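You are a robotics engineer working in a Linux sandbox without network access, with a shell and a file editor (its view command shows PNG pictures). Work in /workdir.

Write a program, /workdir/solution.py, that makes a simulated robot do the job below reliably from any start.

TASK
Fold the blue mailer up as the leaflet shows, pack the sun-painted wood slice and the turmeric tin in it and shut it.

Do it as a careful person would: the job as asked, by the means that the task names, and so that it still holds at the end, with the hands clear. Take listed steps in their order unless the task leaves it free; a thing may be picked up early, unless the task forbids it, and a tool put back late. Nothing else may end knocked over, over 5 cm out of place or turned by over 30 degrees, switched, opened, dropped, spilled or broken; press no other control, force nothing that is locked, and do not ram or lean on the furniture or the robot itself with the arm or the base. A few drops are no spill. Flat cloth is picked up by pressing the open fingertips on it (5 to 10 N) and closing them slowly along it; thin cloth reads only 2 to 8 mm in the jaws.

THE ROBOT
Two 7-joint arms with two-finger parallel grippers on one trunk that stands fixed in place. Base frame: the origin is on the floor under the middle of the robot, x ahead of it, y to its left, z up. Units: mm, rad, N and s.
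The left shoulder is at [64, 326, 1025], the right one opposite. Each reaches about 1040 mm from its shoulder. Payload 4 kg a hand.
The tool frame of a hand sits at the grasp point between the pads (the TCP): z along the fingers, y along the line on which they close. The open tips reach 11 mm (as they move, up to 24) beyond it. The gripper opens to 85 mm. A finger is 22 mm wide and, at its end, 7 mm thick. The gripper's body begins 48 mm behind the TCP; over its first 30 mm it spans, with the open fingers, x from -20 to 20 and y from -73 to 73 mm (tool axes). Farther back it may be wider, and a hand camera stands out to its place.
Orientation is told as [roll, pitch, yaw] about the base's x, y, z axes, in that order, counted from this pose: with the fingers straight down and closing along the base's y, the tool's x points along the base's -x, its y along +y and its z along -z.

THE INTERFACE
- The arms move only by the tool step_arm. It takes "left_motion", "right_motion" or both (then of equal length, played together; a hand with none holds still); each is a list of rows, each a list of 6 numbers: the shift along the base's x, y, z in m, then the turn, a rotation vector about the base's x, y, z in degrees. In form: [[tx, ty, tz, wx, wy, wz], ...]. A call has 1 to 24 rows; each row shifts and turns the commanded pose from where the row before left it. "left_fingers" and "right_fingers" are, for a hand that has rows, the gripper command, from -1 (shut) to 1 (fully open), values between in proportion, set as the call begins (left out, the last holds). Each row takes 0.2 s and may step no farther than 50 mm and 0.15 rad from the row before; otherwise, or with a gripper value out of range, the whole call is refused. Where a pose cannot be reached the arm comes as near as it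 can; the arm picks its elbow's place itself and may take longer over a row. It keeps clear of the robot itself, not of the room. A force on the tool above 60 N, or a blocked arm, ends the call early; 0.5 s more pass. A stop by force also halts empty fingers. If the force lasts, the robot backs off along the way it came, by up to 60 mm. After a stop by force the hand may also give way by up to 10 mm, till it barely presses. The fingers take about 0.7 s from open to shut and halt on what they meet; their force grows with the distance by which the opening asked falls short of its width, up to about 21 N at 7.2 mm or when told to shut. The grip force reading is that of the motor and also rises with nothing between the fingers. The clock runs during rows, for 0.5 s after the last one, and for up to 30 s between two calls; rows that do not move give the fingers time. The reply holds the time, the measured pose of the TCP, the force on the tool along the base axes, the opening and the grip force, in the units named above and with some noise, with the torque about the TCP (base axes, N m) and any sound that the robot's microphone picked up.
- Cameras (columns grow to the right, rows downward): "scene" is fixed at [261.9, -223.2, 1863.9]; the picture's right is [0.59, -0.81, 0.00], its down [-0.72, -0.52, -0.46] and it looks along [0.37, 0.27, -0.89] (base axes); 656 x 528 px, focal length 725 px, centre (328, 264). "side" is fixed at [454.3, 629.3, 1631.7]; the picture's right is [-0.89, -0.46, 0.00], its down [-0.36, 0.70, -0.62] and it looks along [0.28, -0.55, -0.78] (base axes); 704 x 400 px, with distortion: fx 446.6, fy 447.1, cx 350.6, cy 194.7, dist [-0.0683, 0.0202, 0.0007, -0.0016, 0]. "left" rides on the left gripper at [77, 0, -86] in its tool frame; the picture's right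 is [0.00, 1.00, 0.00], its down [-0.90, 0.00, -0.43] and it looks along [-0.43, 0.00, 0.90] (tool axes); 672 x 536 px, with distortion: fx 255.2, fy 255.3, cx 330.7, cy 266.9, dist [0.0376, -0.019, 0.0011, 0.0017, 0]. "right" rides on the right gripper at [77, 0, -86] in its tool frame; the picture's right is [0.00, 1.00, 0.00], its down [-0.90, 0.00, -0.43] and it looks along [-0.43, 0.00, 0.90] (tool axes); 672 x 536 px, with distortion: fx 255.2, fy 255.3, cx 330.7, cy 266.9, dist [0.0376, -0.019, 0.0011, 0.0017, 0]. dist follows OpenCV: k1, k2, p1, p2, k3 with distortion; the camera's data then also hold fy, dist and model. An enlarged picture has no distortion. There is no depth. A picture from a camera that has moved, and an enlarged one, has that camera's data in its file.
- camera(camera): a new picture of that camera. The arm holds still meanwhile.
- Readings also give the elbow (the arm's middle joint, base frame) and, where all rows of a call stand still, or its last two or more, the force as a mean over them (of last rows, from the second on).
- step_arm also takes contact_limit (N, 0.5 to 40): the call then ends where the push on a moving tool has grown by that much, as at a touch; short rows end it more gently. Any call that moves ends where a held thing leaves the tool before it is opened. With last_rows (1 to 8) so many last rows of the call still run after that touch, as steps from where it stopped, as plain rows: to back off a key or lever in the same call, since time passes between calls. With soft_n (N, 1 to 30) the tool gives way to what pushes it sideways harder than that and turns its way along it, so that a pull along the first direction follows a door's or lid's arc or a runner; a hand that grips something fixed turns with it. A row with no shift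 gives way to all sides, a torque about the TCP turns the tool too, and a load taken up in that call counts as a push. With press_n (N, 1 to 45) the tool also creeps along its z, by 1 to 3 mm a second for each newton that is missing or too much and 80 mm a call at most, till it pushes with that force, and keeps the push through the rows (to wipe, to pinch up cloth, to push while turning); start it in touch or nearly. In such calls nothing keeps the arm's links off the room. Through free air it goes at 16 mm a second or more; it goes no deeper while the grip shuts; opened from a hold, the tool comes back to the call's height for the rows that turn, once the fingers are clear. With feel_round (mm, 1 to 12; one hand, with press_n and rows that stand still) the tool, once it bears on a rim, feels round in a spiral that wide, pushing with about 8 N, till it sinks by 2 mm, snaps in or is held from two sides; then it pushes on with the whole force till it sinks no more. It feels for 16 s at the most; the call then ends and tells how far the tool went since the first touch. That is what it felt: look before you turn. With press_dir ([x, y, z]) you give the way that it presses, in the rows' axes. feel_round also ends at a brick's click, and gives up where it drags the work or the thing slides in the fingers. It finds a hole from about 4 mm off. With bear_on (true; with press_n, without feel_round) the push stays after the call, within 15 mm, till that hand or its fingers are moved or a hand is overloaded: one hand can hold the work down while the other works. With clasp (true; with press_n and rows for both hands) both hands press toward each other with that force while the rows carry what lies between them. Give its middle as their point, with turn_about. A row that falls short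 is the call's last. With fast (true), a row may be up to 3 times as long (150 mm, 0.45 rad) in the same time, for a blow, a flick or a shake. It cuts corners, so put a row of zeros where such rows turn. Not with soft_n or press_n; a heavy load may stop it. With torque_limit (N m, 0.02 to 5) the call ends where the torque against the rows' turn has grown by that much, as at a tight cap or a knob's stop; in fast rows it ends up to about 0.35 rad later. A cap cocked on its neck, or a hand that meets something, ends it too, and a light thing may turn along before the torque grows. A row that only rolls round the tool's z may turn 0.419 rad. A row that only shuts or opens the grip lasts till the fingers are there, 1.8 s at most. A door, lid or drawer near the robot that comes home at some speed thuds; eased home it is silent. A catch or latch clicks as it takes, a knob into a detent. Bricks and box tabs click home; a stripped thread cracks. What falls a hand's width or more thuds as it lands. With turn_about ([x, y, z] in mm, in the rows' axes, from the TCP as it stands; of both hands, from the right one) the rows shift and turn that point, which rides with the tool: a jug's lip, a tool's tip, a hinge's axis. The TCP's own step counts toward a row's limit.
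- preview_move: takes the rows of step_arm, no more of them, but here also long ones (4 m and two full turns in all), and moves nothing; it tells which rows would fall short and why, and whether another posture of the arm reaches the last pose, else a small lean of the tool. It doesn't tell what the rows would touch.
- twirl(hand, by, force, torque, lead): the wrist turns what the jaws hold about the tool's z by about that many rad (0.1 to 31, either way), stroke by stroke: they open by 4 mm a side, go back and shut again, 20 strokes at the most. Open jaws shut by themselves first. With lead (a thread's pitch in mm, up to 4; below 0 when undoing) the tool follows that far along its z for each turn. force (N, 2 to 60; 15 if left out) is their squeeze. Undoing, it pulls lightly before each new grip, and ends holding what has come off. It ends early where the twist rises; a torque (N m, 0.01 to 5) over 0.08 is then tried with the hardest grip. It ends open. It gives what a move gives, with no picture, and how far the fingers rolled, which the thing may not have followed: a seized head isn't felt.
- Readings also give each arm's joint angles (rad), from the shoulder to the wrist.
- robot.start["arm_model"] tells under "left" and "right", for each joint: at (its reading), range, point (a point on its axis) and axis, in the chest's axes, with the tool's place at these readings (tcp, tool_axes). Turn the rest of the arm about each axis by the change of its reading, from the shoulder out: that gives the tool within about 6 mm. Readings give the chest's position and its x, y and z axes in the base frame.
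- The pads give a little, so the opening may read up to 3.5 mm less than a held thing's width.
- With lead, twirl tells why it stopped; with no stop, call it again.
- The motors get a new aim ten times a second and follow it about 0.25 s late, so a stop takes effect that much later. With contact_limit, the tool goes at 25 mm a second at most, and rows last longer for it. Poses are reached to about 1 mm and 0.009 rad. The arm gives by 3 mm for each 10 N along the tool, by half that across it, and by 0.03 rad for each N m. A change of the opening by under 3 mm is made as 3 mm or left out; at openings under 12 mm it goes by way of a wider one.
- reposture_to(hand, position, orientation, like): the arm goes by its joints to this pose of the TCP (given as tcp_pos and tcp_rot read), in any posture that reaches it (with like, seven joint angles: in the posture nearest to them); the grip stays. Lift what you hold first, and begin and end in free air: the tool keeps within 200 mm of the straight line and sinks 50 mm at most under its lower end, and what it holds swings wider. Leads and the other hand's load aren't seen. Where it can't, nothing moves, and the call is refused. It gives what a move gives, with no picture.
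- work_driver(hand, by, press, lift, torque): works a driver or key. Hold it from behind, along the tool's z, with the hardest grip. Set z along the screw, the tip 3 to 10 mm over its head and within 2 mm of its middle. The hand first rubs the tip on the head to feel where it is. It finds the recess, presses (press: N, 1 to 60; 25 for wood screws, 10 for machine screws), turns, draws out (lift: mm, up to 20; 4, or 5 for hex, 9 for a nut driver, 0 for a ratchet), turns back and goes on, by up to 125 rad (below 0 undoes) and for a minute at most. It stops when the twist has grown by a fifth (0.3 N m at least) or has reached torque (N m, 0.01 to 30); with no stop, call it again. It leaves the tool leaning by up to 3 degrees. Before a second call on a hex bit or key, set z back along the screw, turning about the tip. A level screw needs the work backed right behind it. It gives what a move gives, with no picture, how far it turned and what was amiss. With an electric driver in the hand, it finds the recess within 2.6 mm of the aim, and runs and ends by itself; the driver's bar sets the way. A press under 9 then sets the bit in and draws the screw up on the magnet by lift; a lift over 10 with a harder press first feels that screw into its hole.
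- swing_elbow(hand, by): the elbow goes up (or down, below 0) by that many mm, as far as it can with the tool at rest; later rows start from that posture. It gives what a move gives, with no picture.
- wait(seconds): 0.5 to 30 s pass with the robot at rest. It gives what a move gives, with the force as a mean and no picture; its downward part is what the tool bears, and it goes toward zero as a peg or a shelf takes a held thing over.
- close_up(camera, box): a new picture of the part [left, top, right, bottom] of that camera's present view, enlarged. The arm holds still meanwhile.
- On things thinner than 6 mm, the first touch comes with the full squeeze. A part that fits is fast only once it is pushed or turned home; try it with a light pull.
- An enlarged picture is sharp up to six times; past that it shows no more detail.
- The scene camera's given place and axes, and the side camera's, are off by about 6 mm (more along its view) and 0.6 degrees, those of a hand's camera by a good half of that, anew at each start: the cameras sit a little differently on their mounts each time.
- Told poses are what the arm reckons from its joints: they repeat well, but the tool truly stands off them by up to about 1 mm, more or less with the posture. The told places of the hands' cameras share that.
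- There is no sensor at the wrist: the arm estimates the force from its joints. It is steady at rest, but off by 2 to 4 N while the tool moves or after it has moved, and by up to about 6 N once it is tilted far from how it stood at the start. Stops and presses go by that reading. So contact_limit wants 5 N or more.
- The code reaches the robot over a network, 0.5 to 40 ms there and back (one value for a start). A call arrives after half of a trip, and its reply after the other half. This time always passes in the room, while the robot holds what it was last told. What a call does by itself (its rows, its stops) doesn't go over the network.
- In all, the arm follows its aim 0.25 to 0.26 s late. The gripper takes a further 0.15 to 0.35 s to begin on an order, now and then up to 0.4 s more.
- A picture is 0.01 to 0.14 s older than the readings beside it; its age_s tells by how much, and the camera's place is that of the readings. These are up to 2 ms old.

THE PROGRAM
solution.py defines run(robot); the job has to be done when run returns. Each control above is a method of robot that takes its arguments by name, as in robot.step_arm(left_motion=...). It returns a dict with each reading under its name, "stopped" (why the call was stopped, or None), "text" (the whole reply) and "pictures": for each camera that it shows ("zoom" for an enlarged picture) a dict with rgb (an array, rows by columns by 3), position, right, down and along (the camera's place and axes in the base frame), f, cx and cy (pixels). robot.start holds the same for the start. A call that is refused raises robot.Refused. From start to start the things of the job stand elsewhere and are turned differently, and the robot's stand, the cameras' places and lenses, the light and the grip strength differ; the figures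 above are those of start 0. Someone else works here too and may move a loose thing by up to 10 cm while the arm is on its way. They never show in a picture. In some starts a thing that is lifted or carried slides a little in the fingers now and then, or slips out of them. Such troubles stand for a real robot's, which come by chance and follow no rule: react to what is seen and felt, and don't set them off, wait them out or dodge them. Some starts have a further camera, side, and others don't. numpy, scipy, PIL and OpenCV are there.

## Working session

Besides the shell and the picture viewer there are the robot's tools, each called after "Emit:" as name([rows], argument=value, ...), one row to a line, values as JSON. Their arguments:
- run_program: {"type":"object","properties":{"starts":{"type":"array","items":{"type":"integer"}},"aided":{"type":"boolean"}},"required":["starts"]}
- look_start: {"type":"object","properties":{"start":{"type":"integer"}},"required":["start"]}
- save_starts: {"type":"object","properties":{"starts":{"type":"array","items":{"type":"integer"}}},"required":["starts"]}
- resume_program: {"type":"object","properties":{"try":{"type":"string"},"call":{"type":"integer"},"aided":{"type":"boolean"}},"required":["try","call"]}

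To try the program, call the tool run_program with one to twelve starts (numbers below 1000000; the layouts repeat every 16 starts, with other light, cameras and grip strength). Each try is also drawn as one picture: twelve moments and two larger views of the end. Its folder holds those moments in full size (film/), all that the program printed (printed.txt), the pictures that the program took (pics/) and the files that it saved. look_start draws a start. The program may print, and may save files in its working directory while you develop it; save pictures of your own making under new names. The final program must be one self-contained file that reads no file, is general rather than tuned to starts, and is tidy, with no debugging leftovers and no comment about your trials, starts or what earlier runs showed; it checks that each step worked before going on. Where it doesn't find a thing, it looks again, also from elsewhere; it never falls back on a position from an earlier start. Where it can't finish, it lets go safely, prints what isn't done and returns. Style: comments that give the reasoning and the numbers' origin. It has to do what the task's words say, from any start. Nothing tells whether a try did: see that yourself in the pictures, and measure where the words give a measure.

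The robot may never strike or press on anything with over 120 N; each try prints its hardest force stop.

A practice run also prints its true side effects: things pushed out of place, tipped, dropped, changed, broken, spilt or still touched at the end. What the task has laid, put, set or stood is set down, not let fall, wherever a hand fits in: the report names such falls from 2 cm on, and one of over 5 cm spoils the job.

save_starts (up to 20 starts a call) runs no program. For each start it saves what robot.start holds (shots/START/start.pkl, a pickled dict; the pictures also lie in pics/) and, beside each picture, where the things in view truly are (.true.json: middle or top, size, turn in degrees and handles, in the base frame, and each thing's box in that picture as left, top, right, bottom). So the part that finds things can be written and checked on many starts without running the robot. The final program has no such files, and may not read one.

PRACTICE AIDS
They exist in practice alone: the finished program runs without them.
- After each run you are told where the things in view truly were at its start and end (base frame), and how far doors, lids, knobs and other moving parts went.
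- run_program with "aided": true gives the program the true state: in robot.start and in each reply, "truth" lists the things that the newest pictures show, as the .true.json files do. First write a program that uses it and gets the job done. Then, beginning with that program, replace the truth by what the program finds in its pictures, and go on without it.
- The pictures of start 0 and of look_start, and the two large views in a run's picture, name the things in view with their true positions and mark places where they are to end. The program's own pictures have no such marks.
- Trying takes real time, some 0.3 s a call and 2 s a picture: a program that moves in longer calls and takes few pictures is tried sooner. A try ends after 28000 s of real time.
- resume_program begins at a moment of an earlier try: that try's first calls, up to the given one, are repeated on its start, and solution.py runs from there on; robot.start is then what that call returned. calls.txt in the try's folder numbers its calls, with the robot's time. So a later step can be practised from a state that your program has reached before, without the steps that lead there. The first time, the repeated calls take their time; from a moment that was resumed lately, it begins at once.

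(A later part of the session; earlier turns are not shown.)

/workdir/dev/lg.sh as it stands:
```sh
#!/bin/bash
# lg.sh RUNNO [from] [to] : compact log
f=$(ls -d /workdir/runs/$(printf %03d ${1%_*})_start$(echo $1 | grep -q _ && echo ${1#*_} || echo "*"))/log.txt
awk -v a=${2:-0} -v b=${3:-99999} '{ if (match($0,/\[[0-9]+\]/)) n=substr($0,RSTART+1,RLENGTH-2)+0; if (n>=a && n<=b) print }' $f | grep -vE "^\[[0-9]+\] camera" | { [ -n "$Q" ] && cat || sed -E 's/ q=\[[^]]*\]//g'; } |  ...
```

Emit:
run_program(starts=[100,101,102,103,104,105,106,107])

```text
start 100: the program ran to its end; ended at 653 s after 431 calls; force stops 0; side effects: none; picture: runs/044_start100/film.png
truly, at the start (base frame, mm): blue mailer middle [602.0, -7.0, 741.0], turned -82.0 degrees; sun-painted wood slice middle [652.0, 319.0, 748.0], turned -125.0 degrees; blue mailer inside top [606.0, -7.0, 743.0], turned -82.0 degrees; turmeric tin middle [637.0, -331.0, 748.0], turned -109.0 degrees; blue mailer right front ear middle [538.0, -120.0, 741.0], turned to -0.0 degrees (shut 90.0, open 0.0); blue mailer left inner wall middle [578.0, 169.0, 741.0], turned to -0.0 degrees (shut 90.0, open 0.0); blue mailer left wall top middle [582.0, 137.0, 741.0], turned to -0.0 degrees (shut 90.0, open 0.0); blue mailer right inner wall middle [627.0, -183.0, 741.0], turned to -0.0 degrees (shut 90.0, open 0.0); blue mailer right wall top middle [622.0, -152.0, 741.0], turned to -0.0 degrees (shut 90.0, open 0.0); blue mailer left front ear middle [509.0, 83.0, 741.0], turned to -0.0 degrees (shut 90.0, open 0.0); blue mailer left outer wall middle [587.0, 105.0, 741.0], turned to -0.0 degrees (shut 90.0, open 0.0); blue mailer right outer wall middle [618.0, -119.0, 741.0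], turned to -0.0 degrees (shut 90.0, open 0.0); blue mailer front wall middle [522.0, -18.0, 741.0], turned to 0.0 degrees (shut 90.0, open 0.0); blue mailer left back ear middle [667.0, 105.0, 741.0], turned to 0.0 degrees (shut 90.0, open 0.0); blue mailer right back ear middle [695.0, -98.0, 741.0], turned to 0.0 degrees (shut 90.0, open 0.0); blue mailer back wall middle [683.0, 4.0, 741.0], turned to -0.0 degrees (shut 90.0, open 0.0)
truly, at the end (base frame, mm): blue mailer middle [580.0, 2.0, 741.0], turned -90.0 degrees; sun-painted wood slice middle [601.0, -28.0, 751.0], turned -159.0 degrees; blue mailer inside top [584.0, 2.0, 743.0], turned -90.0 degrees; turmeric tin middle [573.0, 29.0, 751.0], turned -76.0 degrees; blue mailer left wall top middle [580.0, 82.0, 800.0], turned to 93.2 degrees (shut 90.0, open 0.0); blue mailer right wall top middle [580.0, -78.0, 800.0], turned to 91.8 degrees (shut 90.0, open 0.0); blue mailer left front ear middle [551.0, 82.0, 770.0], turned to 89.4 degrees (shut 90.0, open 0.0); blue mailer right front ear middle [551.0, -78.0, 770.0], turned to 89.4 degrees (shut 90.0, open 0.0); blue mailer left outer wall middle [580.0, 85.0, 771.0], turned to 89.5 degrees (shut 90.0, open 0.0); blue mailer right outer wall middle [580.0, -82.0, 771.0], turned to 89.5 degrees (shut 90.0, open 0.0); blue mailer left lid wing middle [582.0, 74.0, 777.0], turned to 90.1 degrees (shut 90.0, open 0.0); blue mailer right lid wing middle [582.0, -70.0, 777.0], turned to 90.6 degrees (shut 90.0, open 0.0); blue mailer left inner wall middle [580.0, 78.0, 771.0], turned to 86.1 degrees (shut 90.0, open 0.0); blue mailer right inner wall middle [580.0, -75.0, 772.0], turned to 87.5 degrees (shut 90.0, open 0.0); blue mailer left back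 ear middle [609.0, 82.0, 769.0], turned to 89.5 degrees (shut 90.0, open 0.0); blue mailer right back ear middle [609.0, -78.0, 769.0], turned to 89.5 degrees (shut 90.0, open 0.0)
truly, parts that move: blue mailer right front ear turns from 90 (shut) to 0 (open) degrees: -0 at the start, -36.8 to 172 on the way, 89.4 at the end; blue mailer left inner wall turns from 90 (shut) to 0 (open) degrees: -0 at the start, -0 to 108.9 on the way, 86.1 at the end; blue mailer left wall top turns from 90 (shut) to 0 (open) degrees: -0 at the start, -0.1 to 99.4 on the way, 93.2 at the end; blue mailer right inner wall turns from 90 (shut) to 0 (open) degrees: -0 at the start, -0.1 to 108.6 on the way, 87.5 at the end; blue mailer right wall top turns from 90 (shut) to 0 (open) degrees: -0 at the start, -0.1 to 94.8 on the way, 91.8 at the end; blue mailer left front ear turns from 90 (shut) to 0 (open) degrees: -0 at the start, -36.8 to 172 on the way, 89.4 at the end; blue mailer left outer wall turns from 90 (shut) to 0 (open) degrees: -0 at the start, -0.1 to 90.5 on the way, 89.5 at the end; blue mailer right outer wall turns from 90 (shut) to 0 (open) degrees: -0 at the start, -0 to 90.6 on the way, 89.5 at the end
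The mailer is folded, packed and shut.

start 101: the program ran to its end; ended at 641 s after 429 calls; force stops 0; side effects: none; picture: runs/044_start101/film.png
truly, at the start (base frame, mm): blue mailer middle [616.0, 17.0, 741.0], turned -106.0 degrees; sun-painted wood slice middle [725.0, 302.0, 748.0], turned -87.0 degrees; blue mailer inside top [620.0, 15.0, 743.0], turned -106.0 degrees; turmeric tin middle [691.0, -283.0, 748.0], turned -71.0 degrees; blue mailer right inner wall middle [567.0, -154.0, 741.0], turned to -0.0 degrees (shut 90.0, open 0.0); blue mailer right wall top middle [576.0, -124.0, 741.0], turned to -0.0 degrees (shut 90.0, open 0.0); blue mailer right outer wall middle [585.0, -92.0, 741.0], turned to -0.0 degrees (shut 90.0, open 0.0); blue mailer right front ear middle [512.0, -60.0, 741.0], turned to -0.0 degrees (shut 90.0, open 0.0); blue mailer right back ear middle [665.0, -104.0, 741.0], turned to 0.0 degrees (shut 90.0, open 0.0); blue mailer left front ear middle [568.0, 137.0, 741.0], turned to -0.0 degrees (shut 90.0, open 0.0); blue mailer left wall top middle [657.0, 157.0, 741.0], turned to -0.0 degrees (shut 90.0, open 0.0); blue mailer left inner wall middle [665.0, 187.0, 741.0], turned to -0.0 degrees (shut 90.0, open 0.0); blue mailer left outer wall middle [647.0, 125.0, 741.0], turned to -0.0 degrees (shut 90.0, open 0.0); blue mailer front wall middle [539.0, 39.0, 741.0], turned to 0.0 degrees (shut 90.0, open 0.0); blue mailer right lid wing middle [745.0, -118.0, 741.0], turned to 0.0 degrees (shut 90.0, open 0.0); blue mailer back wall middle [694.0, -6.0, 741.0], turned to -0.0 degrees (shut 90.0, open 0.0)
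truly, at the end (base frame, mm): blue mailer middle [579.0, 0.0, 741.0], turned -90.0 degrees; sun-painted wood slice middle [598.0, -29.0, 751.0], turned -123.0 degrees; blue mailer inside top [583.0, 0.0, 743.0], turned -90.0 degrees; turmeric tin middle [571.0, 29.0, 751.0], turned -34.0 degrees; blue mailer left wall top middle [579.0, 80.0, 800.0], turned to 93.8 degrees (shut 90.0, open 0.0); blue mailer right wall top middle [579.0, -80.0, 800.0], turned to 93.1 degrees (shut 90.0, open 0.0); blue mailer left front ear middle [550.0, 80.0, 770.0], turned to 89.4 degrees (shut 90.0, open 0.0); blue mailer right front ear middle [550.0, -80.0, 770.0], turned to 89.4 degrees (shut 90.0, open 0.0); blue mailer left outer wall middle [579.0, 84.0, 771.0], turned to 89.5 degrees (shut 90.0, open 0.0); blue mailer right outer wall middle [579.0, -83.0, 771.0], turned to 89.5 degrees (shut 90.0, open 0.0); blue mailer left lid wing middle [580.0, 72.0, 777.0], turned to 90.7 degrees (shut 90.0, open 0.0); blue mailer right lid wing middle [581.0, -72.0, 777.0], turned to 89.6 degrees (shut 90.0, open 0.0); blue mailer left inner wall middle [579.0, 77.0, 771.0], turned to 85.5 degrees (shut 90.0, open 0.0); blue mailer right inner wall middle [579.0, -76.0, 771.0], turned to 86.2 degrees (shut 90.0, open 0.0); blue mailer left back ear middle [608.0, 80.0, 769.0], turned to 89.5 degrees (shut 90.0, open 0.0); blue mailer right back ear middle [608.0, -80.0, 769.0], turned to 89.5 degrees (shut 90.0, open 0.0)
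truly, parts that move: blue mailer right inner wall turns from 90 (shut) to 0 (open) degrees: -0 at the start, -0.1 to 109.8 on the way, 86.2 at the end; blue mailer right wall top turns from 90 (shut) to 0 (open) degrees: -0 at the start, -0 to 95.4 on the way, 93.1 at the end; blue mailer right outer wall turns from 90 (shut) to 0 (open) degrees: -0 at the start, -0 to 90.5 on the way, 89.5 at the end; blue mailer right front ear turns from 90 (shut) to 0 (open) degrees: -0 at the start, -37.8 to 172 on the way, 89.4 at the end; blue mailer right back ear turns from 90 (shut) to 0 (open) degrees: 0 at the start, -30.7 to 172 on the way, 89.5 at the end; blue mailer left front ear turns from 90 (shut) to 0 (open) degrees: -0 at the start, -37.8 to 172 on the way, 89.4 at the end; blue mailer left wall top turns from 90 (shut) to 0 (open) degrees: -0 at the start, -0 to 99.4 on the way, 93.8 at the end; blue mailer left inner wall turns from 90 (shut) to 0 (open) degrees: -0 at the start, -0 to 108.4 on the way, 85.5 at the end
The mailer is folded, packed and shut.

start 102: the program ran to its end; ended at 646 s after 417 calls; force stops 0; side effects: none; picture: runs/044_start102/film.png
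truly, at the start (base frame, mm): blue mailer middle [621.0, -43.0, 741.0], turned -122.0 degrees; sun-painted wood slice middle [729.0, 349.0, 748.0], turned -64.0 degrees; blue mailer inside top [624.0, -45.0, 743.0], turned -122.0 degrees; turmeric tin middle [686.0, -303.0, 748.0], turned -109.0 degrees; blue mailer left front ear middle [607.0, 86.0, 741.0], turned to -0.0 degrees (shut 90.0, open 0.0); blue mailer front wall middle [552.0, 0.0, 741.0], turned to 0.0 degrees (shut 90.0, open 0.0); blue mailer left inner wall middle [715.0, 108.0, 741.0], turned to -0.0 degrees (shut 90.0, open 0.0); blue mailer left wall top middle [698.0, 81.0, 741.0], turned to -0.0 degrees (shut 90.0, open 0.0); blue mailer left outer wall middle [680.0, 53.0, 741.0], turned to -0.0 degrees (shut 90.0, open 0.0); blue mailer right front ear middle [499.0, -88.0, 741.0], turned to -0.0 degrees (shut 90.0, open 0.0); blue mailer left back ear middle [742.0, 2.0, 741.0], turned to 0.0 degrees (shut 90.0, open 0.0)
truly, at the end (base frame, mm): blue mailer middle [580.0, 0.0, 741.0], turned -90.0 degrees; sun-painted wood slice middle [600.0, -30.0, 751.0], turned -101.0 degrees; blue mailer inside top [584.0, 0.0, 743.0], turned -90.0 degrees; turmeric tin middle [572.0, 30.0, 751.0], turned -78.0 degrees; blue mailer left wall top middle [580.0, 80.0, 800.0], turned to 93.5 degrees (shut 90.0, open 0.0); blue mailer right wall top middle [580.0, -80.0, 800.0], turned to 93.0 degrees (shut 90.0, open 0.0); blue mailer left front ear middle [551.0, 80.0, 770.0], turned to 89.4 degrees (shut 90.0, open 0.0); blue mailer right front ear middle [551.0, -80.0, 770.0], turned to 89.4 degrees (shut 90.0, open 0.0); blue mailer left outer wall middle [580.0, 84.0, 771.0], turned to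 89.5 degrees (shut 90.0, open 0.0); blue mailer right outer wall middle [580.0, -83.0, 771.0], turned to 89.5 degrees (shut 90.0, open 0.0); blue mailer left lid wing middle [581.0, 72.0, 777.0], turned to 90.8 degrees (shut 90.0, open 0.0); blue mailer right lid wing middle [581.0, -72.0, 777.0], turned to 90.2 degrees (shut 90.0, open 0.0); blue mailer left inner wall middle [580.0, 77.0, 771.0], turned to 85.8 degrees (shut 90.0, open 0.0); blue mailer right inner wall middle [580.0, -76.0, 771.0], turned to 86.3 degrees (shut 90.0, open 0.0); blue mailer left back ear middle [609.0, 80.0, 769.0], turned to 89.5 degrees (shut 90.0, open 0.0); blue mailer right back ear middle [609.0, -80.0, 769.0], turned to 89.5 degrees (shut 90.0, open 0.0)
truly, parts that move: blue mailer left front ear turns from 90 (shut) to 0 (open) degrees: -0 at the start, -37.4 to 172 on the way, 89.4 at the end; blue mailer front wall turns from 90 (shut) to 0 (open) degrees: 0 at the start, 0 to 151.7 on the way, 89.3 at the end; blue mailer left inner wall turns from 90 (shut) to 0 (open) degrees: -0 at the start, -0.1 to 109.4 on the way, 85.8 at the end; blue mailer left wall top turns from 90 (shut) to 0 (open) degrees: -0 at the start, -0 to 99.4 on the way, 93.5 at the end; blue mailer left outer wall turns from 90 (shut) to 0 (open) degrees: -0 at the start, -0.9 to 90.5 on the way, 89.5 at the end; blue mailer right front ear turns from 90 (shut) to 0 (open) degrees: -0 at the start, -37.4 to 172 on the way, 89.4 at the end; blue mailer left back ear turns from 90 (shut) to 0 (open) degrees: 0 at the start, -32.1 to 172 on the way, 89.5 at the end; blue mailer right inner wall turns from 90 (shut) to 0 (open) degrees: -0 at the start, -0 to 99.5 on the way, 86.3 at the end
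The mailer is folded, packed and shut.

start 103: the program ran to its end; ended at 652 s after 430 calls; force stops 0; side effects: none; picture: runs/044_start103/film.png
truly, at the start (base frame, mm): blue mailer middle [625.0, -59.0, 741.0], turned -59.0 degrees; sun-painted wood slice middle [594.0, 312.0, 748.0], turned -82.0 degrees; blue mailer inside top [628.0, -57.0, 743.0], turned -59.0 degrees; turmeric tin middle [730.0, -310.0, 748.0], turned -91.0 degrees; blue mailer left inner wall middle [533.0, 93.0, 741.0], turned to -0.0 degrees (shut 90.0, open 0.0); blue mailer left wall top middle [550.0, 66.0, 741.0], turned to -0.0 degrees (shut 90.0, open 0.0); blue mailer left outer wall middle [567.0, 38.0, 741.0], turned to -0.0 degrees (shut 90.0, open 0.0); blue mailer left back ear middle [640.0, 69.0, 741.0], turned to 0.0 degrees (shut 90.0, open 0.0); blue mailer left front ear middle [504.0, -12.0, 741.0], turned to -0.0 degrees (shut 90.0, open 0.0); blue mailer left lid wing middle [714.0, 103.0, 741.0], turned to 0.0 degrees (shut 90.0, open 0.0); blue mailer right front ear middle [609.0, -188.0, 741.0], turned to -0.0 degrees (shut 90.0, open 0.0); blue mailer back wall middle [694.0, -18.0, 741.0], turned to -0.0 degrees (shut 90.0, open 0.0); blue mailer front wall middle [556.0, -101.0, 741.0], turned to 0.0 degrees (shut 90.0, open 0.0); blue mailer lid middle [762.0, 23.0, 741.0], turned to -0.0 degrees (shut 90.0, open 0.0); blue mailer right outer wall middle [683.0, -156.0, 741.0], turned to -0.0 degrees (shut 90.0, open 0.0); blue mailer right wall top middle [700.0, -184.0, 741.0], turned to -0.0 degrees (shut 90.0, open 0.0)
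truly, at the end (base frame, mm): blue mailer middle [579.0, 0.0, 741.0], turned -90.0 degrees; sun-painted wood slice middle [599.0, -30.0, 751.0], turned -114.0 degrees; blue mailer inside top [583.0, 0.0, 743.0], turned -90.0 degrees; turmeric tin middle [573.0, 30.0, 751.0], turned -57.0 degrees; blue mailer left wall top middle [580.0, 81.0, 800.0], turned to 93.4 degrees (shut 90.0, open 0.0); blue mailer right wall top middle [579.0, -80.0, 801.0], turned to 88.1 degrees (shut 90.0, open 0.0); blue mailer left front ear middle [550.0, 81.0, 770.0], turned to 89.4 degrees (shut 90.0, open 0.0); blue mailer left outer wall middle [580.0, 84.0, 771.0], turned to 89.5 degrees (shut 90.0, open 0.0); blue mailer right front ear middle [549.0, -80.0, 770.0], turned to 89.4 degrees (shut 90.0, open 0.0); blue mailer left lid wing middle [580.0, 72.0, 778.0], turned to 90.0 degrees (shut 90.0, open 0.0); blue mailer right outer wall middle [579.0, -83.0, 771.0], turned to 89.5 degrees (shut 90.0, open 0.0); blue mailer left inner wall middle [580.0, 77.0, 771.0], turned to 85.9 degrees (shut 90.0, open 0.0); blue mailer right lid wing middle [579.0, -71.0, 778.0], turned to 91.2 degrees (shut 90.0, open 0.0); blue mailer right inner wall middle [579.0, -76.0, 772.0], turned to 91.2 degrees (shut 90.0, open 0.0); blue mailer left back ear middle [608.0, 80.0, 769.0], turned to 89.5 degrees (shut 90.0, open 0.0); blue mailer right back ear middle [607.0, -80.0, 769.0], turned to 89.5 degrees (shut 90.0, open 0.0)
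truly, parts that move: blue mailer left inner wall turns from 90 (shut) to 0 (open) degrees: -0 at the start, -0 to 109 on the way, 85.9 at the end; blue mailer left wall top turns from 90 (shut) to 0 (open) degrees: -0 at the start, -0 to 99.5 on the way, 93.4 at the end; blue mailer left outer wall turns from 90 (shut) to 0 (open) degrees: -0 at the start, -0.6 to 90.5 on the way, 89.5 at the end; blue mailer left back ear turns from 90 (shut) to 0 (open) degrees: 0 at the start, -28.5 to 172 on the way, 89.5 at the end; blue mailer left front ear turns from 90 (shut) to 0 (open) degrees: -0 at the start, -39.1 to 172 on the way, 89.4 at the end; blue mailer left lid wing turns from 90 (shut) to 0 (open) degrees: 0 at the start, 0 to 172 on the way, 90 at the end; blue mailer right front ear turns from 90 (shut) to 0 (open) degrees: -0 at the start, -39.1 to 172 on the way, 89.4 at the end; blue mailer back wall turns from 90 (shut) to 0 (open) degrees: -0 at the start, -0.5 to 149.4 on the way, 91.2 at the end
The mailer is folded, packed and shut.

start 104: the program ran to its end; ended at 658 s after 431 calls; force stops 0; side effects: none; picture: runs/044_start104/film.png
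truly, at the start (base frame, mm): blue mailer middle [614.0, -28.0, 741.0], turned -95.0 degrees; sun-painted wood slice middle [663.0, 227.0, 748.0], turned -118.0 degrees; blue mailer inside top [618.0, -29.0, 743.0], turned -95.0 degrees; turmeric tin middle [732.0, -265.0, 748.0], turned -103.0 degrees; blue mailer left front ear middle [544.0, 81.0, 741.0], turned to -0.0 degrees (shut 90.0, open 0.0); blue mailer right front ear middle [526.0, -123.0, 741.0], turned to -0.0 degrees (shut 90.0, open 0.0); blue mailer right inner wall middle [598.0, -206.0, 741.0], turned to -0.0 degrees (shut 90.0, open 0.0); blue mailer left inner wall middle [630.0, 149.0, 741.0], turned to -0.0 degrees (shut 90.0, open 0.0); blue mailer left wall top middle [627.0, 117.0, 741.0], turned to -0.0 degrees (shut 90.0, open 0.0); blue mailer right wall top middle [601.0, -174.0, 741.0], turned to -0.0 degrees (shut 90.0, open 0.0); blue mailer left outer wall middle [624.0, 84.0, 741.0], turned to -0.0 degrees (shut 90.0, open 0.0); blue mailer right outer wall middle [604.0, -141.0, 741.0], turned to -0.0 degrees (shut 90.0, open 0.0); blue mailer front wall middle [534.0, -21.0, 741.0], turned to 0.0 degrees (shut 90.0, open 0.0); blue mailer right back ear middle [684.0, -138.0, 741.0], turned to 0.0 degrees (shut 90.0, open 0.0); blue mailer left back ear middle [703.0, 66.0, 741.0], turned to 0.0 degrees (shut 90.0, open 0.0); blue mailer back wall middle [695.0, -36.0, 741.0], turned to -0.0 degrees (shut 90.0, open 0.0)
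truly, at the end (base frame, mm): blue mailer middle [581.0, 0.0, 741.0], turned -90.0 degrees; sun-painted wood slice middle [602.0, -28.0, 751.0], turned -145.0 degrees; blue mailer inside top [585.0, 0.0, 743.0], turned -90.0 degrees; turmeric tin middle [574.0, 28.0, 751.0], turned -76.0 degrees; blue mailer right wall top middle [580.0, -80.0, 801.0], turned to 87.4 degrees (shut 90.0, open 0.0); blue mailer left wall top middle [581.0, 81.0, 800.0], turned to 92.1 degrees (shut 90.0, open 0.0); blue mailer left front ear middle [552.0, 81.0, 770.0], turned to 89.4 degrees (shut 90.0, open 0.0); blue mailer right front ear middle [551.0, -80.0, 770.0], turned to 89.4 degrees (shut 90.0, open 0.0); blue mailer left outer wall middle [581.0, 84.0, 771.0], turned to 89.5 degrees (shut 90.0, open 0.0); blue mailer right outer wall middle [580.0, -83.0, 771.0], turned to 89.5 degrees (shut 90.0, open 0.0); blue mailer left lid wing middle [582.0, 72.0, 777.0], turned to 90.9 degrees (shut 90.0, open 0.0); blue mailer right lid wing middle [582.0, -71.0, 777.0], turned to 90.6 degrees (shut 90.0, open 0.0); blue mailer right inner wall middle [580.0, -76.0, 772.0], turned to 91.9 degrees (shut 90.0, open 0.0); blue mailer left inner wall middle [581.0, 77.0, 772.0], turned to 87.2 degrees (shut 90.0, open 0.0); blue mailer right back ear middle [609.0, -80.0, 769.0], turned to 89.5 degrees (shut 90.0, open 0.0); blue mailer left back ear middle [610.0, 80.0, 769.0], turned to 89.5 degrees (shut 90.0, open 0.0)
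truly, parts that move: blue mailer left front ear turns from 90 (shut) to 0 (open) degrees: -0 at the start, -34.1 to 172 on the way, 89.4 at the end; blue mailer right front ear turns from 90 (shut) to 0 (open) degrees: -0 at the start, -34.1 to 172 on the way, 89.4 at the end; blue mailer right inner wall turns from 90 (shut) to 0 (open) degrees: -0 at the start, -0.1 to 110.5 on the way, 91.9 at the end; blue mailer left inner wall turns from 90 (shut) to 0 (open) degrees: -0 at the start, -0 to 109.5 on the way, 87.2 at the end; blue mailer left wall top turns from 90 (shut) to 0 (open) degrees: -0 at the start, -0.2 to 99.5 on the way, 92.1 at the end; blue mailer right wall top turns from 90 (shut) to 0 (open) degrees: -0 at the start, -0 to 95.5 on the way, 87.4 at the end; blue mailer left outer wall turns from 90 (shut) to 0 (open) degrees: -0 at the start, -0.7 to 90.5 on the way, 89.5 at the end; blue mailer right outer wall turns from 90 (shut) to 0 (open) degrees: -0 at the start, -0 to 90.5 on the way, 89.5 at the end
The mailer is folded, packed and shut.

start 105: the program ran to its end; ended at 688 s after 448 calls; force stops 0; side effects: none; picture: runs/044_start105/film.png
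truly, at the start (base frame, mm): blue mailer middle [626.0, 8.0, 741.0], turned -55.0 degrees; sun-painted wood slice middle [612.0, 261.0, 748.0], turned -117.0 degrees; blue mailer inside top [629.0, 10.0, 743.0], turned -55.0 degrees; turmeric tin middle [776.0, -301.0, 748.0], turned -114.0 degrees; blue mailer left inner wall middle [525.0, 154.0, 741.0], turned to -0.0 degrees (shut 90.0, open 0.0); blue mailer left wall top middle [543.0, 128.0, 741.0], turned to -0.0 degrees (shut 90.0, open 0.0); blue mailer left outer wall middle [562.0, 101.0, 741.0], turned to -0.0 degrees (shut 90.0, open 0.0); blue mailer left front ear middle [502.0, 47.0, 741.0], turned to -0.0 degrees (shut 90.0, open 0.0); blue mailer left back ear middle [633.0, 137.0, 741.0], turned to 0.0 degrees (shut 90.0, open 0.0); blue mailer left lid wing middle [705.0, 176.0, 741.0], turned to 0.0 degrees (shut 90.0, open 0.0); blue mailer front wall middle [560.0, -38.0, 741.0], turned to 0.0 degrees (shut 90.0, open 0.0); blue mailer back wall middle [693.0, 54.0, 741.0], turned to -0.0 degrees (shut 90.0, open 0.0); blue mailer lid middle [758.0, 100.0, 741.0], turned to -0.0 degrees (shut 90.0, open 0.0); blue mailer right front ear middle [619.0, -122.0, 741.0], turned to -0.0 degrees (shut 90.0, open 0.0); blue mailer right outer wall middle [691.0, -85.0, 741.0], turned to -0.0 degrees (shut 90.0, open 0.0); blue mailer right back ear middle [750.0, -31.0, 741.0], turned to 0.0 degrees (shut 90.0, open 0.0)
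truly, at the end (base frame, mm): blue mailer middle [579.0, -1.0, 741.0], turned -90.0 degrees; sun-painted wood slice middle [598.0, -30.0, 751.0], turned -139.0 degrees; blue mailer inside top [583.0, -1.0, 743.0], turned -90.0 degrees; turmeric tin middle [573.0, 28.0, 751.0], turned -70.0 degrees; blue mailer right wall top middle [579.0, -82.0, 800.0], turned to 93.2 degrees (shut 90.0, open 0.0); blue mailer left wall top middle [580.0, 79.0, 800.0], turned to 92.6 degrees (shut 90.0, open 0.0); blue mailer right front ear middle [550.0, -81.0, 770.0], turned to 89.4 degrees (shut 90.0, open 0.0); blue mailer left front ear middle [550.0, 79.0, 770.0], turned to 89.4 degrees (shut 90.0, open 0.0); blue mailer right outer wall middle [579.0, -85.0, 771.0], turned to 89.5 degrees (shut 90.0, open 0.0); blue mailer left outer wall middle [580.0, 82.0, 771.0], turned to 89.5 degrees (shut 90.0, open 0.0); blue mailer right lid wing middle [580.0, -74.0, 777.0], turned to 89.6 degrees (shut 90.0, open 0.0); blue mailer left lid wing middle [581.0, 70.0, 777.0], turned to 90.6 degrees (shut 90.0, open 0.0); blue mailer right inner wall middle [579.0, -78.0, 771.0], turned to 86.0 degrees (shut 90.0, open 0.0); blue mailer left inner wall middle [580.0, 75.0, 772.0], turned to 86.7 degrees (shut 90.0, open 0.0); blue mailer right back ear middle [607.0, -82.0, 769.0], turned to 89.5 degrees (shut 90.0, open 0.0); blue mailer left back ear middle [608.0, 79.0, 769.0], turned to 89.5 degrees (shut 90.0, open 0.0)
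truly, parts that move: blue mailer left inner wall turns from 90 (shut) to 0 (open) degrees: -0 at the start, -0 to 108.8 on the way, 86.7 at the end; blue mailer left wall top turns from 90 (shut) to 0 (open) degrees: -0 at the start, -0 to 99.5 on the way, 92.6 at the end; blue mailer left outer wall turns from 90 (shut) to 0 (open) degrees: -0 at the start, -1 to 90.5 on the way, 89.5 at the end; blue mailer left front ear turns from 90 (shut) to 0 (open) degrees: -0 at the start, -37.5 to 172 on the way, 89.4 at the end; blue mailer left back ear turns from 90 (shut) to 0 (open) degrees: 0 at the start, -31.1 to 172 on the way, 89.5 at the end; blue mailer left lid wing turns from 90 (shut) to 0 (open) degrees: 0 at the start, 0 to 172 on the way, 90.6 at the end; blue mailer front wall turns from 90 (shut) to 0 (open) degrees: 0 at the start, 0 to 151.8 on the way, 89.2 at the end; blue mailer back wall turns from 90 (shut) to 0 (open) degrees: -0 at the start, -0.5 to 150.3 on the way, 90.6 at the end
While packing the turmeric tin: the right hand lost its hold.
The mailer is folded, packed and shut.

start 106: the program ran to its end; ended at 701 s after 461 calls; force stops 0; side effects: none; picture: runs/044_start106/film.png
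truly, at the start (base frame, mm): blue mailer middle [598.0, 32.0, 741.0], turned -85.0 degrees; sun-painted wood slice middle [765.0, 314.0, 748.0], turned -95.0 degrees; blue mailer inside top [602.0, 32.0, 743.0], turned -85.0 degrees; turmeric tin middle [587.0, -248.0, 748.0], turned -102.0 degrees; blue mailer right inner wall middle [612.0, -145.0, 741.0], turned to -0.0 degrees (shut 90.0, open 0.0); blue mailer right front ear middle [527.0, -77.0, 741.0], turned to -0.0 degrees (shut 90.0, open 0.0); blue mailer right wall top middle [610.0, -114.0, 741.0], turned to -0.0 degrees (shut 90.0, open 0.0); blue mailer right outer wall middle [607.0, -81.0, 741.0], turned to -0.0 degrees (shut 90.0, open 0.0); blue mailer right back ear middle [686.0, -64.0, 741.0], turned to 0.0 degrees (shut 90.0, open 0.0); blue mailer front wall middle [517.0, 25.0, 741.0], turned to 0.0 degrees (shut 90.0, open 0.0); blue mailer back wall middle [679.0, 38.0, 741.0], turned to -0.0 degrees (shut 90.0, open 0.0); blue mailer right lid wing middle [766.0, -48.0, 741.0], turned to 0.0 degrees (shut 90.0, open 0.0)
truly, at the end (base frame, mm): blue mailer middle [579.0, 2.0, 741.0], turned -90.0 degrees; sun-painted wood slice middle [600.0, -28.0, 751.0], turned -144.0 degrees; blue mailer inside top [583.0, 2.0, 743.0], turned -90.0 degrees; turmeric tin middle [571.0, 30.0, 751.0], turned -78.0 degrees; blue mailer left wall top middle [579.0, 82.0, 800.0], turned to 93.2 degrees (shut 90.0, open 0.0); blue mailer right wall top middle [579.0, -78.0, 801.0], turned to 88.8 degrees (shut 90.0, open 0.0); blue mailer left front ear middle [550.0, 82.0, 770.0], turned to 89.4 degrees (shut 90.0, open 0.0); blue mailer right front ear middle [550.0, -78.0, 770.0], turned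 to 89.4 degrees (shut 90.0, open 0.0); blue mailer left outer wall middle [579.0, 85.0, 771.0], turned to 89.5 degrees (shut 90.0, open 0.0); blue mailer left lid wing middle [580.0, 74.0, 777.0], turned to 90.2 degrees (shut 90.0, open 0.0); blue mailer right outer wall middle [579.0, -82.0, 771.0], turned to 89.5 degrees (shut 90.0, open 0.0); blue mailer left inner wall middle [579.0, 78.0, 771.0], turned to 86.1 degrees (shut 90.0, open 0.0); blue mailer right lid wing middle [580.0, -70.0, 777.0], turned to 90.5 degrees (shut 90.0, open 0.0); blue mailer right inner wall middle [579.0, -75.0, 772.0], turned to 90.5 degrees (shut 90.0, open 0.0); blue mailer left back ear middle [607.0, 82.0, 769.0], turned to 89.5 degrees (shut 90.0, open 0.0); blue mailer right back ear middle [608.0, -78.0, 769.0], turned to 89.5 degrees (shut 90.0, open 0.0)
truly, parts that move: blue mailer right inner wall turns from 90 (shut) to 0 (open) degrees: -0 at the start, -0 to 109.5 on the way, 90.5 at the end; blue mailer right front ear turns from 90 (shut) to 0 (open) degrees: -0 at the start, -39 to 172 on the way, 89.4 at the end; blue mailer right wall top turns from 90 (shut) to 0 (open) degrees: -0 at the start, -0 to 95.3 on the way, 88.8 at the end; blue mailer right outer wall turns from 90 (shut) to 0 (open) degrees: -0 at the start, -0 to 90.6 on the way, 89.5 at the end; blue mailer right back ear turns from 90 (shut) to 0 (open) degrees: 0 at the start, -31 to 172 on the way, 89.5 at the end; blue mailer front wall turns from 90 (shut) to 0 (open) degrees: 0 at the start, 0 to 152.2 on the way, 89.2 at the end; blue mailer back wall turns from 90 (shut) to 0 (open) degrees: -0 at the start, -0.8 to 150.2 on the way, 91.2 at the end; blue mailer right lid wing turns from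 90 (shut) to 0 (open) degrees: 0 at the start, 0 to 172 on the way, 90.5 at the end
While packing the wood slice: the left hand lost its hold.
The mailer is folded, packed and shut.

start 107: the program ran to its end; ended at 654 s after 429 calls; force stops 0; side effects: none; picture: runs/044_start107/film.png
truly, at the start (base frame, mm): blue mailer middle [611.0, -19.0, 741.0], turned -104.0 degrees; sun-painted wood slice middle [755.0, 259.0, 748.0], turned -55.0 degrees; blue mailer inside top [615.0, -19.0, 743.0], turned -104.0 degrees; turmeric tin middle [724.0, -308.0, 748.0], turned -100.0 degrees; blue mailer right inner wall middle [569.0, -191.0, 741.0], turned to -0.0 degrees (shut 90.0, open 0.0); blue mailer right wall top middle [576.0, -160.0, 741.0], turned to -0.0 degrees (shut 90.0, open 0.0); blue mailer right front ear middle [510.0, -99.0, 741.0], turned to -0.0 degrees (shut 90.0, open 0.0); blue mailer right outer wall middle [584.0, -128.0, 741.0], turned to -0.0 degrees (shut 90.0, open 0.0); blue mailer right back ear middle [664.0, -137.0, 741.0], turned to 0.0 degrees (shut 90.0, open 0.0); blue mailer front wall middle [533.0, 1.0, 741.0], turned to 0.0 degrees (shut 90.0, open 0.0); blue mailer right lid wing middle [745.0, -148.0, 741.0], turned to 0.0 degrees (shut 90.0, open 0.0); blue mailer back wall middle [690.0, -38.0, 741.0], turned to -0.0 degrees (shut 90.0, open 0.0); blue mailer lid middle [767.0, -57.0, 741.0], turned to -0.0 degrees (shut 90.0, open 0.0); blue mailer left front ear middle [558.0, 100.0, 741.0], turned to -0.0 degrees (shut 90.0, open 0.0); blue mailer left outer wall middle [638.0, 91.0, 741.0], turned to -0.0 degrees (shut 90.0, open 0.0); blue mailer left back ear middle [713.0, 62.0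, 741.0], turned to 0.0 degrees (shut 90.0, open 0.0)
truly, at the end (base frame, mm): blue mailer middle [581.0, 1.0, 741.0], turned -90.0 degrees; sun-painted wood slice middle [601.0, -29.0, 751.0], turned -80.0 degrees; blue mailer inside top [585.0, 1.0, 743.0], turned -90.0 degrees; turmeric tin middle [573.0, 29.0, 751.0], turned -65.0 degrees; blue mailer left wall top middle [581.0, 81.0, 800.0], turned to 92.3 degrees (shut 90.0, open 0.0); blue mailer right wall top middle [581.0, -79.0, 801.0], turned to 83.5 degrees (shut 90.0, open 0.0); blue mailer left front ear middle [552.0, 81.0, 770.0], turned to 89.4 degrees (shut 90.0, open 0.0); blue mailer right front ear middle [551.0, -79.0, 770.0], turned to 89.4 degrees (shut 90.0, open 0.0); blue mailer left outer wall middle [581.0, 85.0, 771.0], turned to 89.5 degrees (shut 90.0, open 0.0); blue mailer right outer wall middle [581.0, -82.0, 771.0], turned to 89.6 degrees (shut 90.0, open 0.0); blue mailer left lid wing middle [582.0, 73.0, 777.0], turned to 89.7 degrees (shut 90.0, open 0.0); blue mailer right lid wing middle [582.0, -71.0, 777.0], turned to 90.5 degrees (shut 90.0, open 0.0); blue mailer left inner wall middle [581.0, 78.0, 772.0], turned to 86.9 degrees (shut 90.0, open 0.0); blue mailer right inner wall middle [581.0, -75.0, 773.0], turned to 95.8 degrees (shut 90.0, open 0.0); blue mailer left back ear middle [609.0, 81.0, 769.0], turned to 89.5 degrees (shut 90.0, open 0.0); blue mailer right back ear middle [609.0, -79.0, 769.0], turned to 89.5 degrees (shut 90.0, open 0.0)
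truly, parts that move: blue mailer right inner wall turns from 90 (shut) to 0 (open) degrees: -0 at the start, -0 to 109.8 on the way, 95.8 at the end; blue mailer right wall top turns from 90 (shut) to 0 (open) degrees: -0 at the start, -0 to 95.1 on the way, 83.5 at the end; blue mailer right front ear turns from 90 (shut) to 0 (open) degrees: -0 at the start, -34.3 to 172 on the way, 89.4 at the end; blue mailer right outer wall turns from 90 (shut) to 0 (open) degrees: -0 at the start, -0 to 90.5 on the way, 89.6 at the end; blue mailer right back ear turns from 90 (shut) to 0 (open) degrees: 0 at the start, -30.9 to 172 on the way, 89.5 at the end; blue mailer front wall turns from 90 (shut) to 0 (open) degrees: 0 at the start, 0 to 150.8 on the way, 89.3 at the end; blue mailer right lid wing turns from 90 (shut) to 0 (open) degrees: 0 at the start, 0 to 172 on the way, 90.5 at the end; blue mailer back wall turns from 90 (shut) to 0 (open) degrees: -0 at the start, -0.8 to 150.2 on the way, 90.4 at the end
The mailer is folded, packed and shut.
```

```bash
cd /workdir; ls runs/044_start107 runs/044_start107/film; ls runs/044_start107/pics | tail -12; tail -5 runs/044_start107/calls.txt | cut -c1-200
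```

```text
runs/044_start107:
calls.txt
film
film.png
pics
printed.txt
solution.py

runs/044_start107/film:
00_0s.png
01_30s.png
02_65s.png
03_90s.png
04_116s.png
05_166s.png
06_208s.png
07_291s.png
08_361s.png
09_449s.png
10_615s.png
11_654s.png
461_left.json
461_left.png
462_right.json
462_right.png
474_left.json
474_left.png
475_right.json
475_right.png
477_left.json
477_left.png
478_right.json
478_right.png
425 651.3 s camera
426 651.4 s camera
427 654.0 s step_arm
428 654.0 s camera
429 654.0 s camera
```

View /workdir/runs/044_start107/film.png

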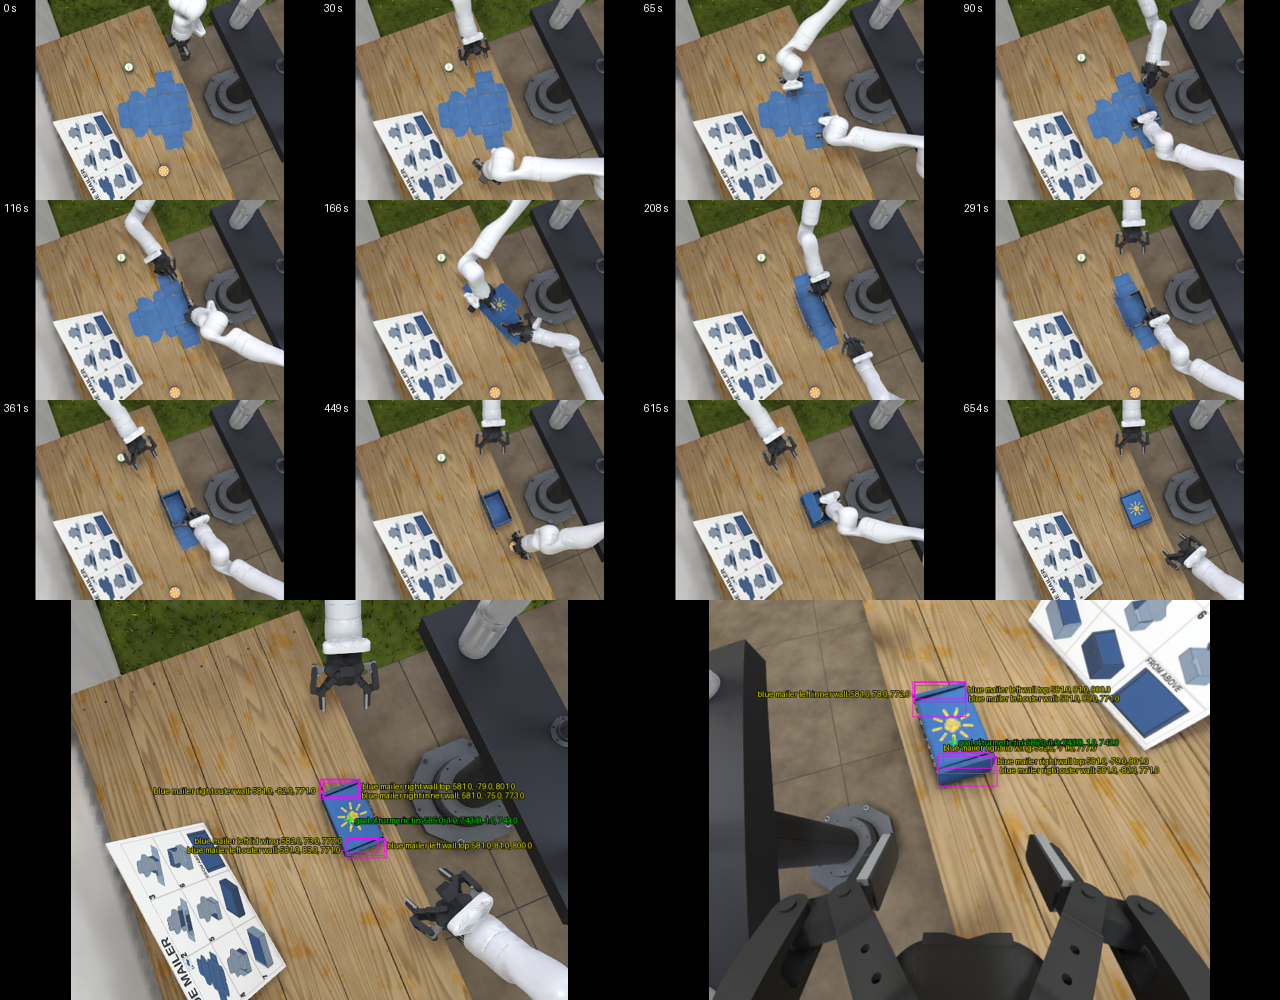

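```bash
cd /workdir && cat > dev/ends.py <<'EOF'
import sys,glob,json,numpy as np,cv2
from PIL import Image,ImageDraw
T=[]
for d in sorted(glob.glob(f'runs/{sys.argv[1]}_start*')):
    for cam in('left','right'):
        f=sorted(glob.glob(f'{d}/pics/*_{cam}.png'),key=lambda x:int(x.split('/')[-1].split('_')[0]))[-1]
        im=Image.open(f).convert('RGB'); a=np.asarray(im).astype(float)
        m=(np.log((a[...,2]+4)/(a[...,0]+4))>0.45).astype(np.uint8)
        n,lab,st,c=cv2.connectedComponentsWithStats(cv2.morphologyEx(m,cv2.MORPH_CLOSE,np.ones((5,5))))
        k=1+st[1:,4].argmax(); x,y=c[k]
        t=im.crop((int(x-80),int(y-80),int(x+80),int(y+80))).resize((320,320),Image.LANCZOS)
        ImageDraw.Draw(t).text((4,4),d.split('_')[-1]+' '+cam,fill=(255,255,0)); T.append(t)
C=4; M=Image.new('RGB',(320*C,320*((len(T)+C-1)//C)))
for i,t in enumerate(T): M.paste(t,(320*(i%C),320*(i//C)))
M.save('pics/m.png')
EOF
python3 dev/ends.py 044; grep -il "fall\|fell" runs/044_*/printed.txt; for s in 105 106; do grep -n "thud\|stopped" runs/044_start$s/calls.txt | head -5; done
```

```text
(no output)
```

View /workdir/pics/m.png

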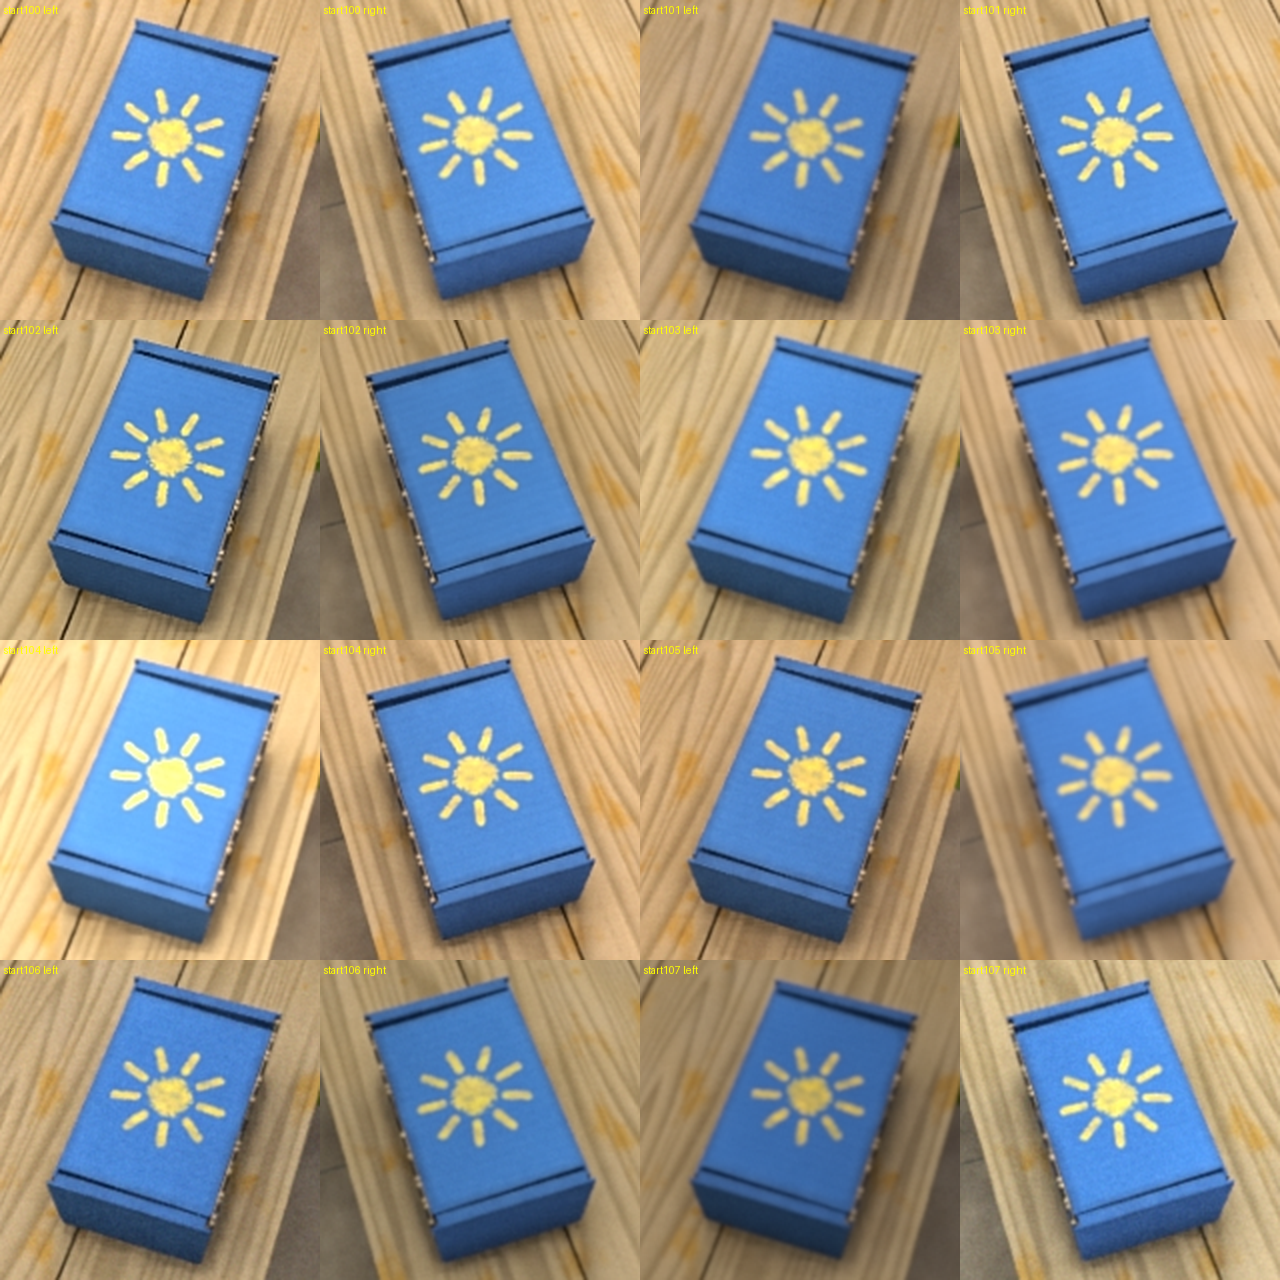

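```bash
cd /workdir && python3 - <<'EOF'
import re,glob
for f in sorted(glob.glob('runs/039_start*/log.txt')+glob.glob('runs/043_start*/log.txt')):
    o={'r':[],'l':[]}
    for l in open(f):
        m=re.search(r'^\[(\d+)\] \d+s (\w+):(\d+)',l)
        if not m: continue
        for s in 'rl':
            t=re.search(rf' {s}t=(-?\d+)',l); ck='click' in l and f' {s} d=' in l
            if t and (int(t[1])>55 or o[s]): o[s].append(f"{m[2][:2]}{m[3][-2:]}:{t[1]}"+('*' if ck else ''))
            elif ck: o[s].append(f"{m[3][-2:]}*")
    print(f[5:-8]); print('   R',' '.join(o['r'][-8:])); print('   L',' '.join(o['l'][-8:]))
EOF
W=170 dev/lg.sh 43_24 1 999 | grep -n "rolling the right" | head -2
```

```text
039_start12
   R ro17:94 ro17:96 ro20:98 ro21:71 ro23:78 ro23:82* ro32:94 sh81:92
   L ro15:99 ro21:72 ro23:81* ro32:93
039_start13
   R ro15:92 ro17:94 ro17:96 ro21:71 ro23:78 ro23:82* ro32:94
   L ro15:100 ro21:71 ro23:79 ro23:82* ro32:94
039_start14
   R ro15:91 ro17:94 ro20:96 ro21:71 ro23:77 ro23:82* ro32:92
   L ro15:99 ro21:71 ro23:81* ro32:94
039_start15
   R ro15:91 ro17:94 ro20:96 ro21:72 ro23:79 ro23:81* ro32:94
   L 
039_start16
   R ro15:91 ro17:93 ro17:95 ro21:71 ro23:78 ro23:82* ro32:91
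   L ro15:100 ro21:72 ro23:82* ro32:94
039_start17
   R ro15:91 ro17:93 ro17:95 ro21:71 ro23:79 ro23:81* ro32:92
   L ro15:100 ro21:71 ro23:79 ro23:82* ro32:92 pr66:94
039_start18
   R ro15:91 ro17:94 ro21:71 ro23:78 ro23:81* ro32:86
   L ro15:100 ro21:72 ro23:80* ro32:89
039_start19
   R ro15:92 ro17:94 ro20:96 ro21:80 ro23:82* ro32:93
   L ro15:99 ro21:71 ro23:78 ro23:81* ro32:94
043_start20
   R ro19:91 ro23:70 ro25:72 ro25:75 ro25:77 ro25:79 ro25:81* ro32:88
   L ro17:100 ro23:71 ro25:77 ro25:81* ro32:94
043_start21
   R ro19:88 ro19:90 ro23:70 ro25:72 ro25:75 ro25:77 ro32:90* sh79:88
   L ro17:99 ro23:70 ro25:72 ro25:74 ro25:77 ro25:79 25* ro32:94
043_start22
   R ro17:90 ro19:92 wi99:94 wi99:92 wi05:53
   L 
043_start23
   R ro17:90 ro19:92 ro19:95 ro23:70 ro25:72 ro25:74 ro25:76 ro32:90*
   L ro17:99 ro23:72 ro25:74 ro25:76 ro25:78 ro25:80* ro32:92
043_start24
   R ro17:91 ro19:95 ro23:71 ro25:81* ro32:92
   L ro17:99 ro23:70 ro25:80* ro32:94
043_start25
   R 
   L 
043_start26
   R ro17:91 ro19:92 ro19:95 ro23:71 ro25:76 ro25:80* ro32:91
   L ro17:99 ro23:72 ro25:78 ro25:82* ro32:94
214:==== [227] rolling the right side real=913
```

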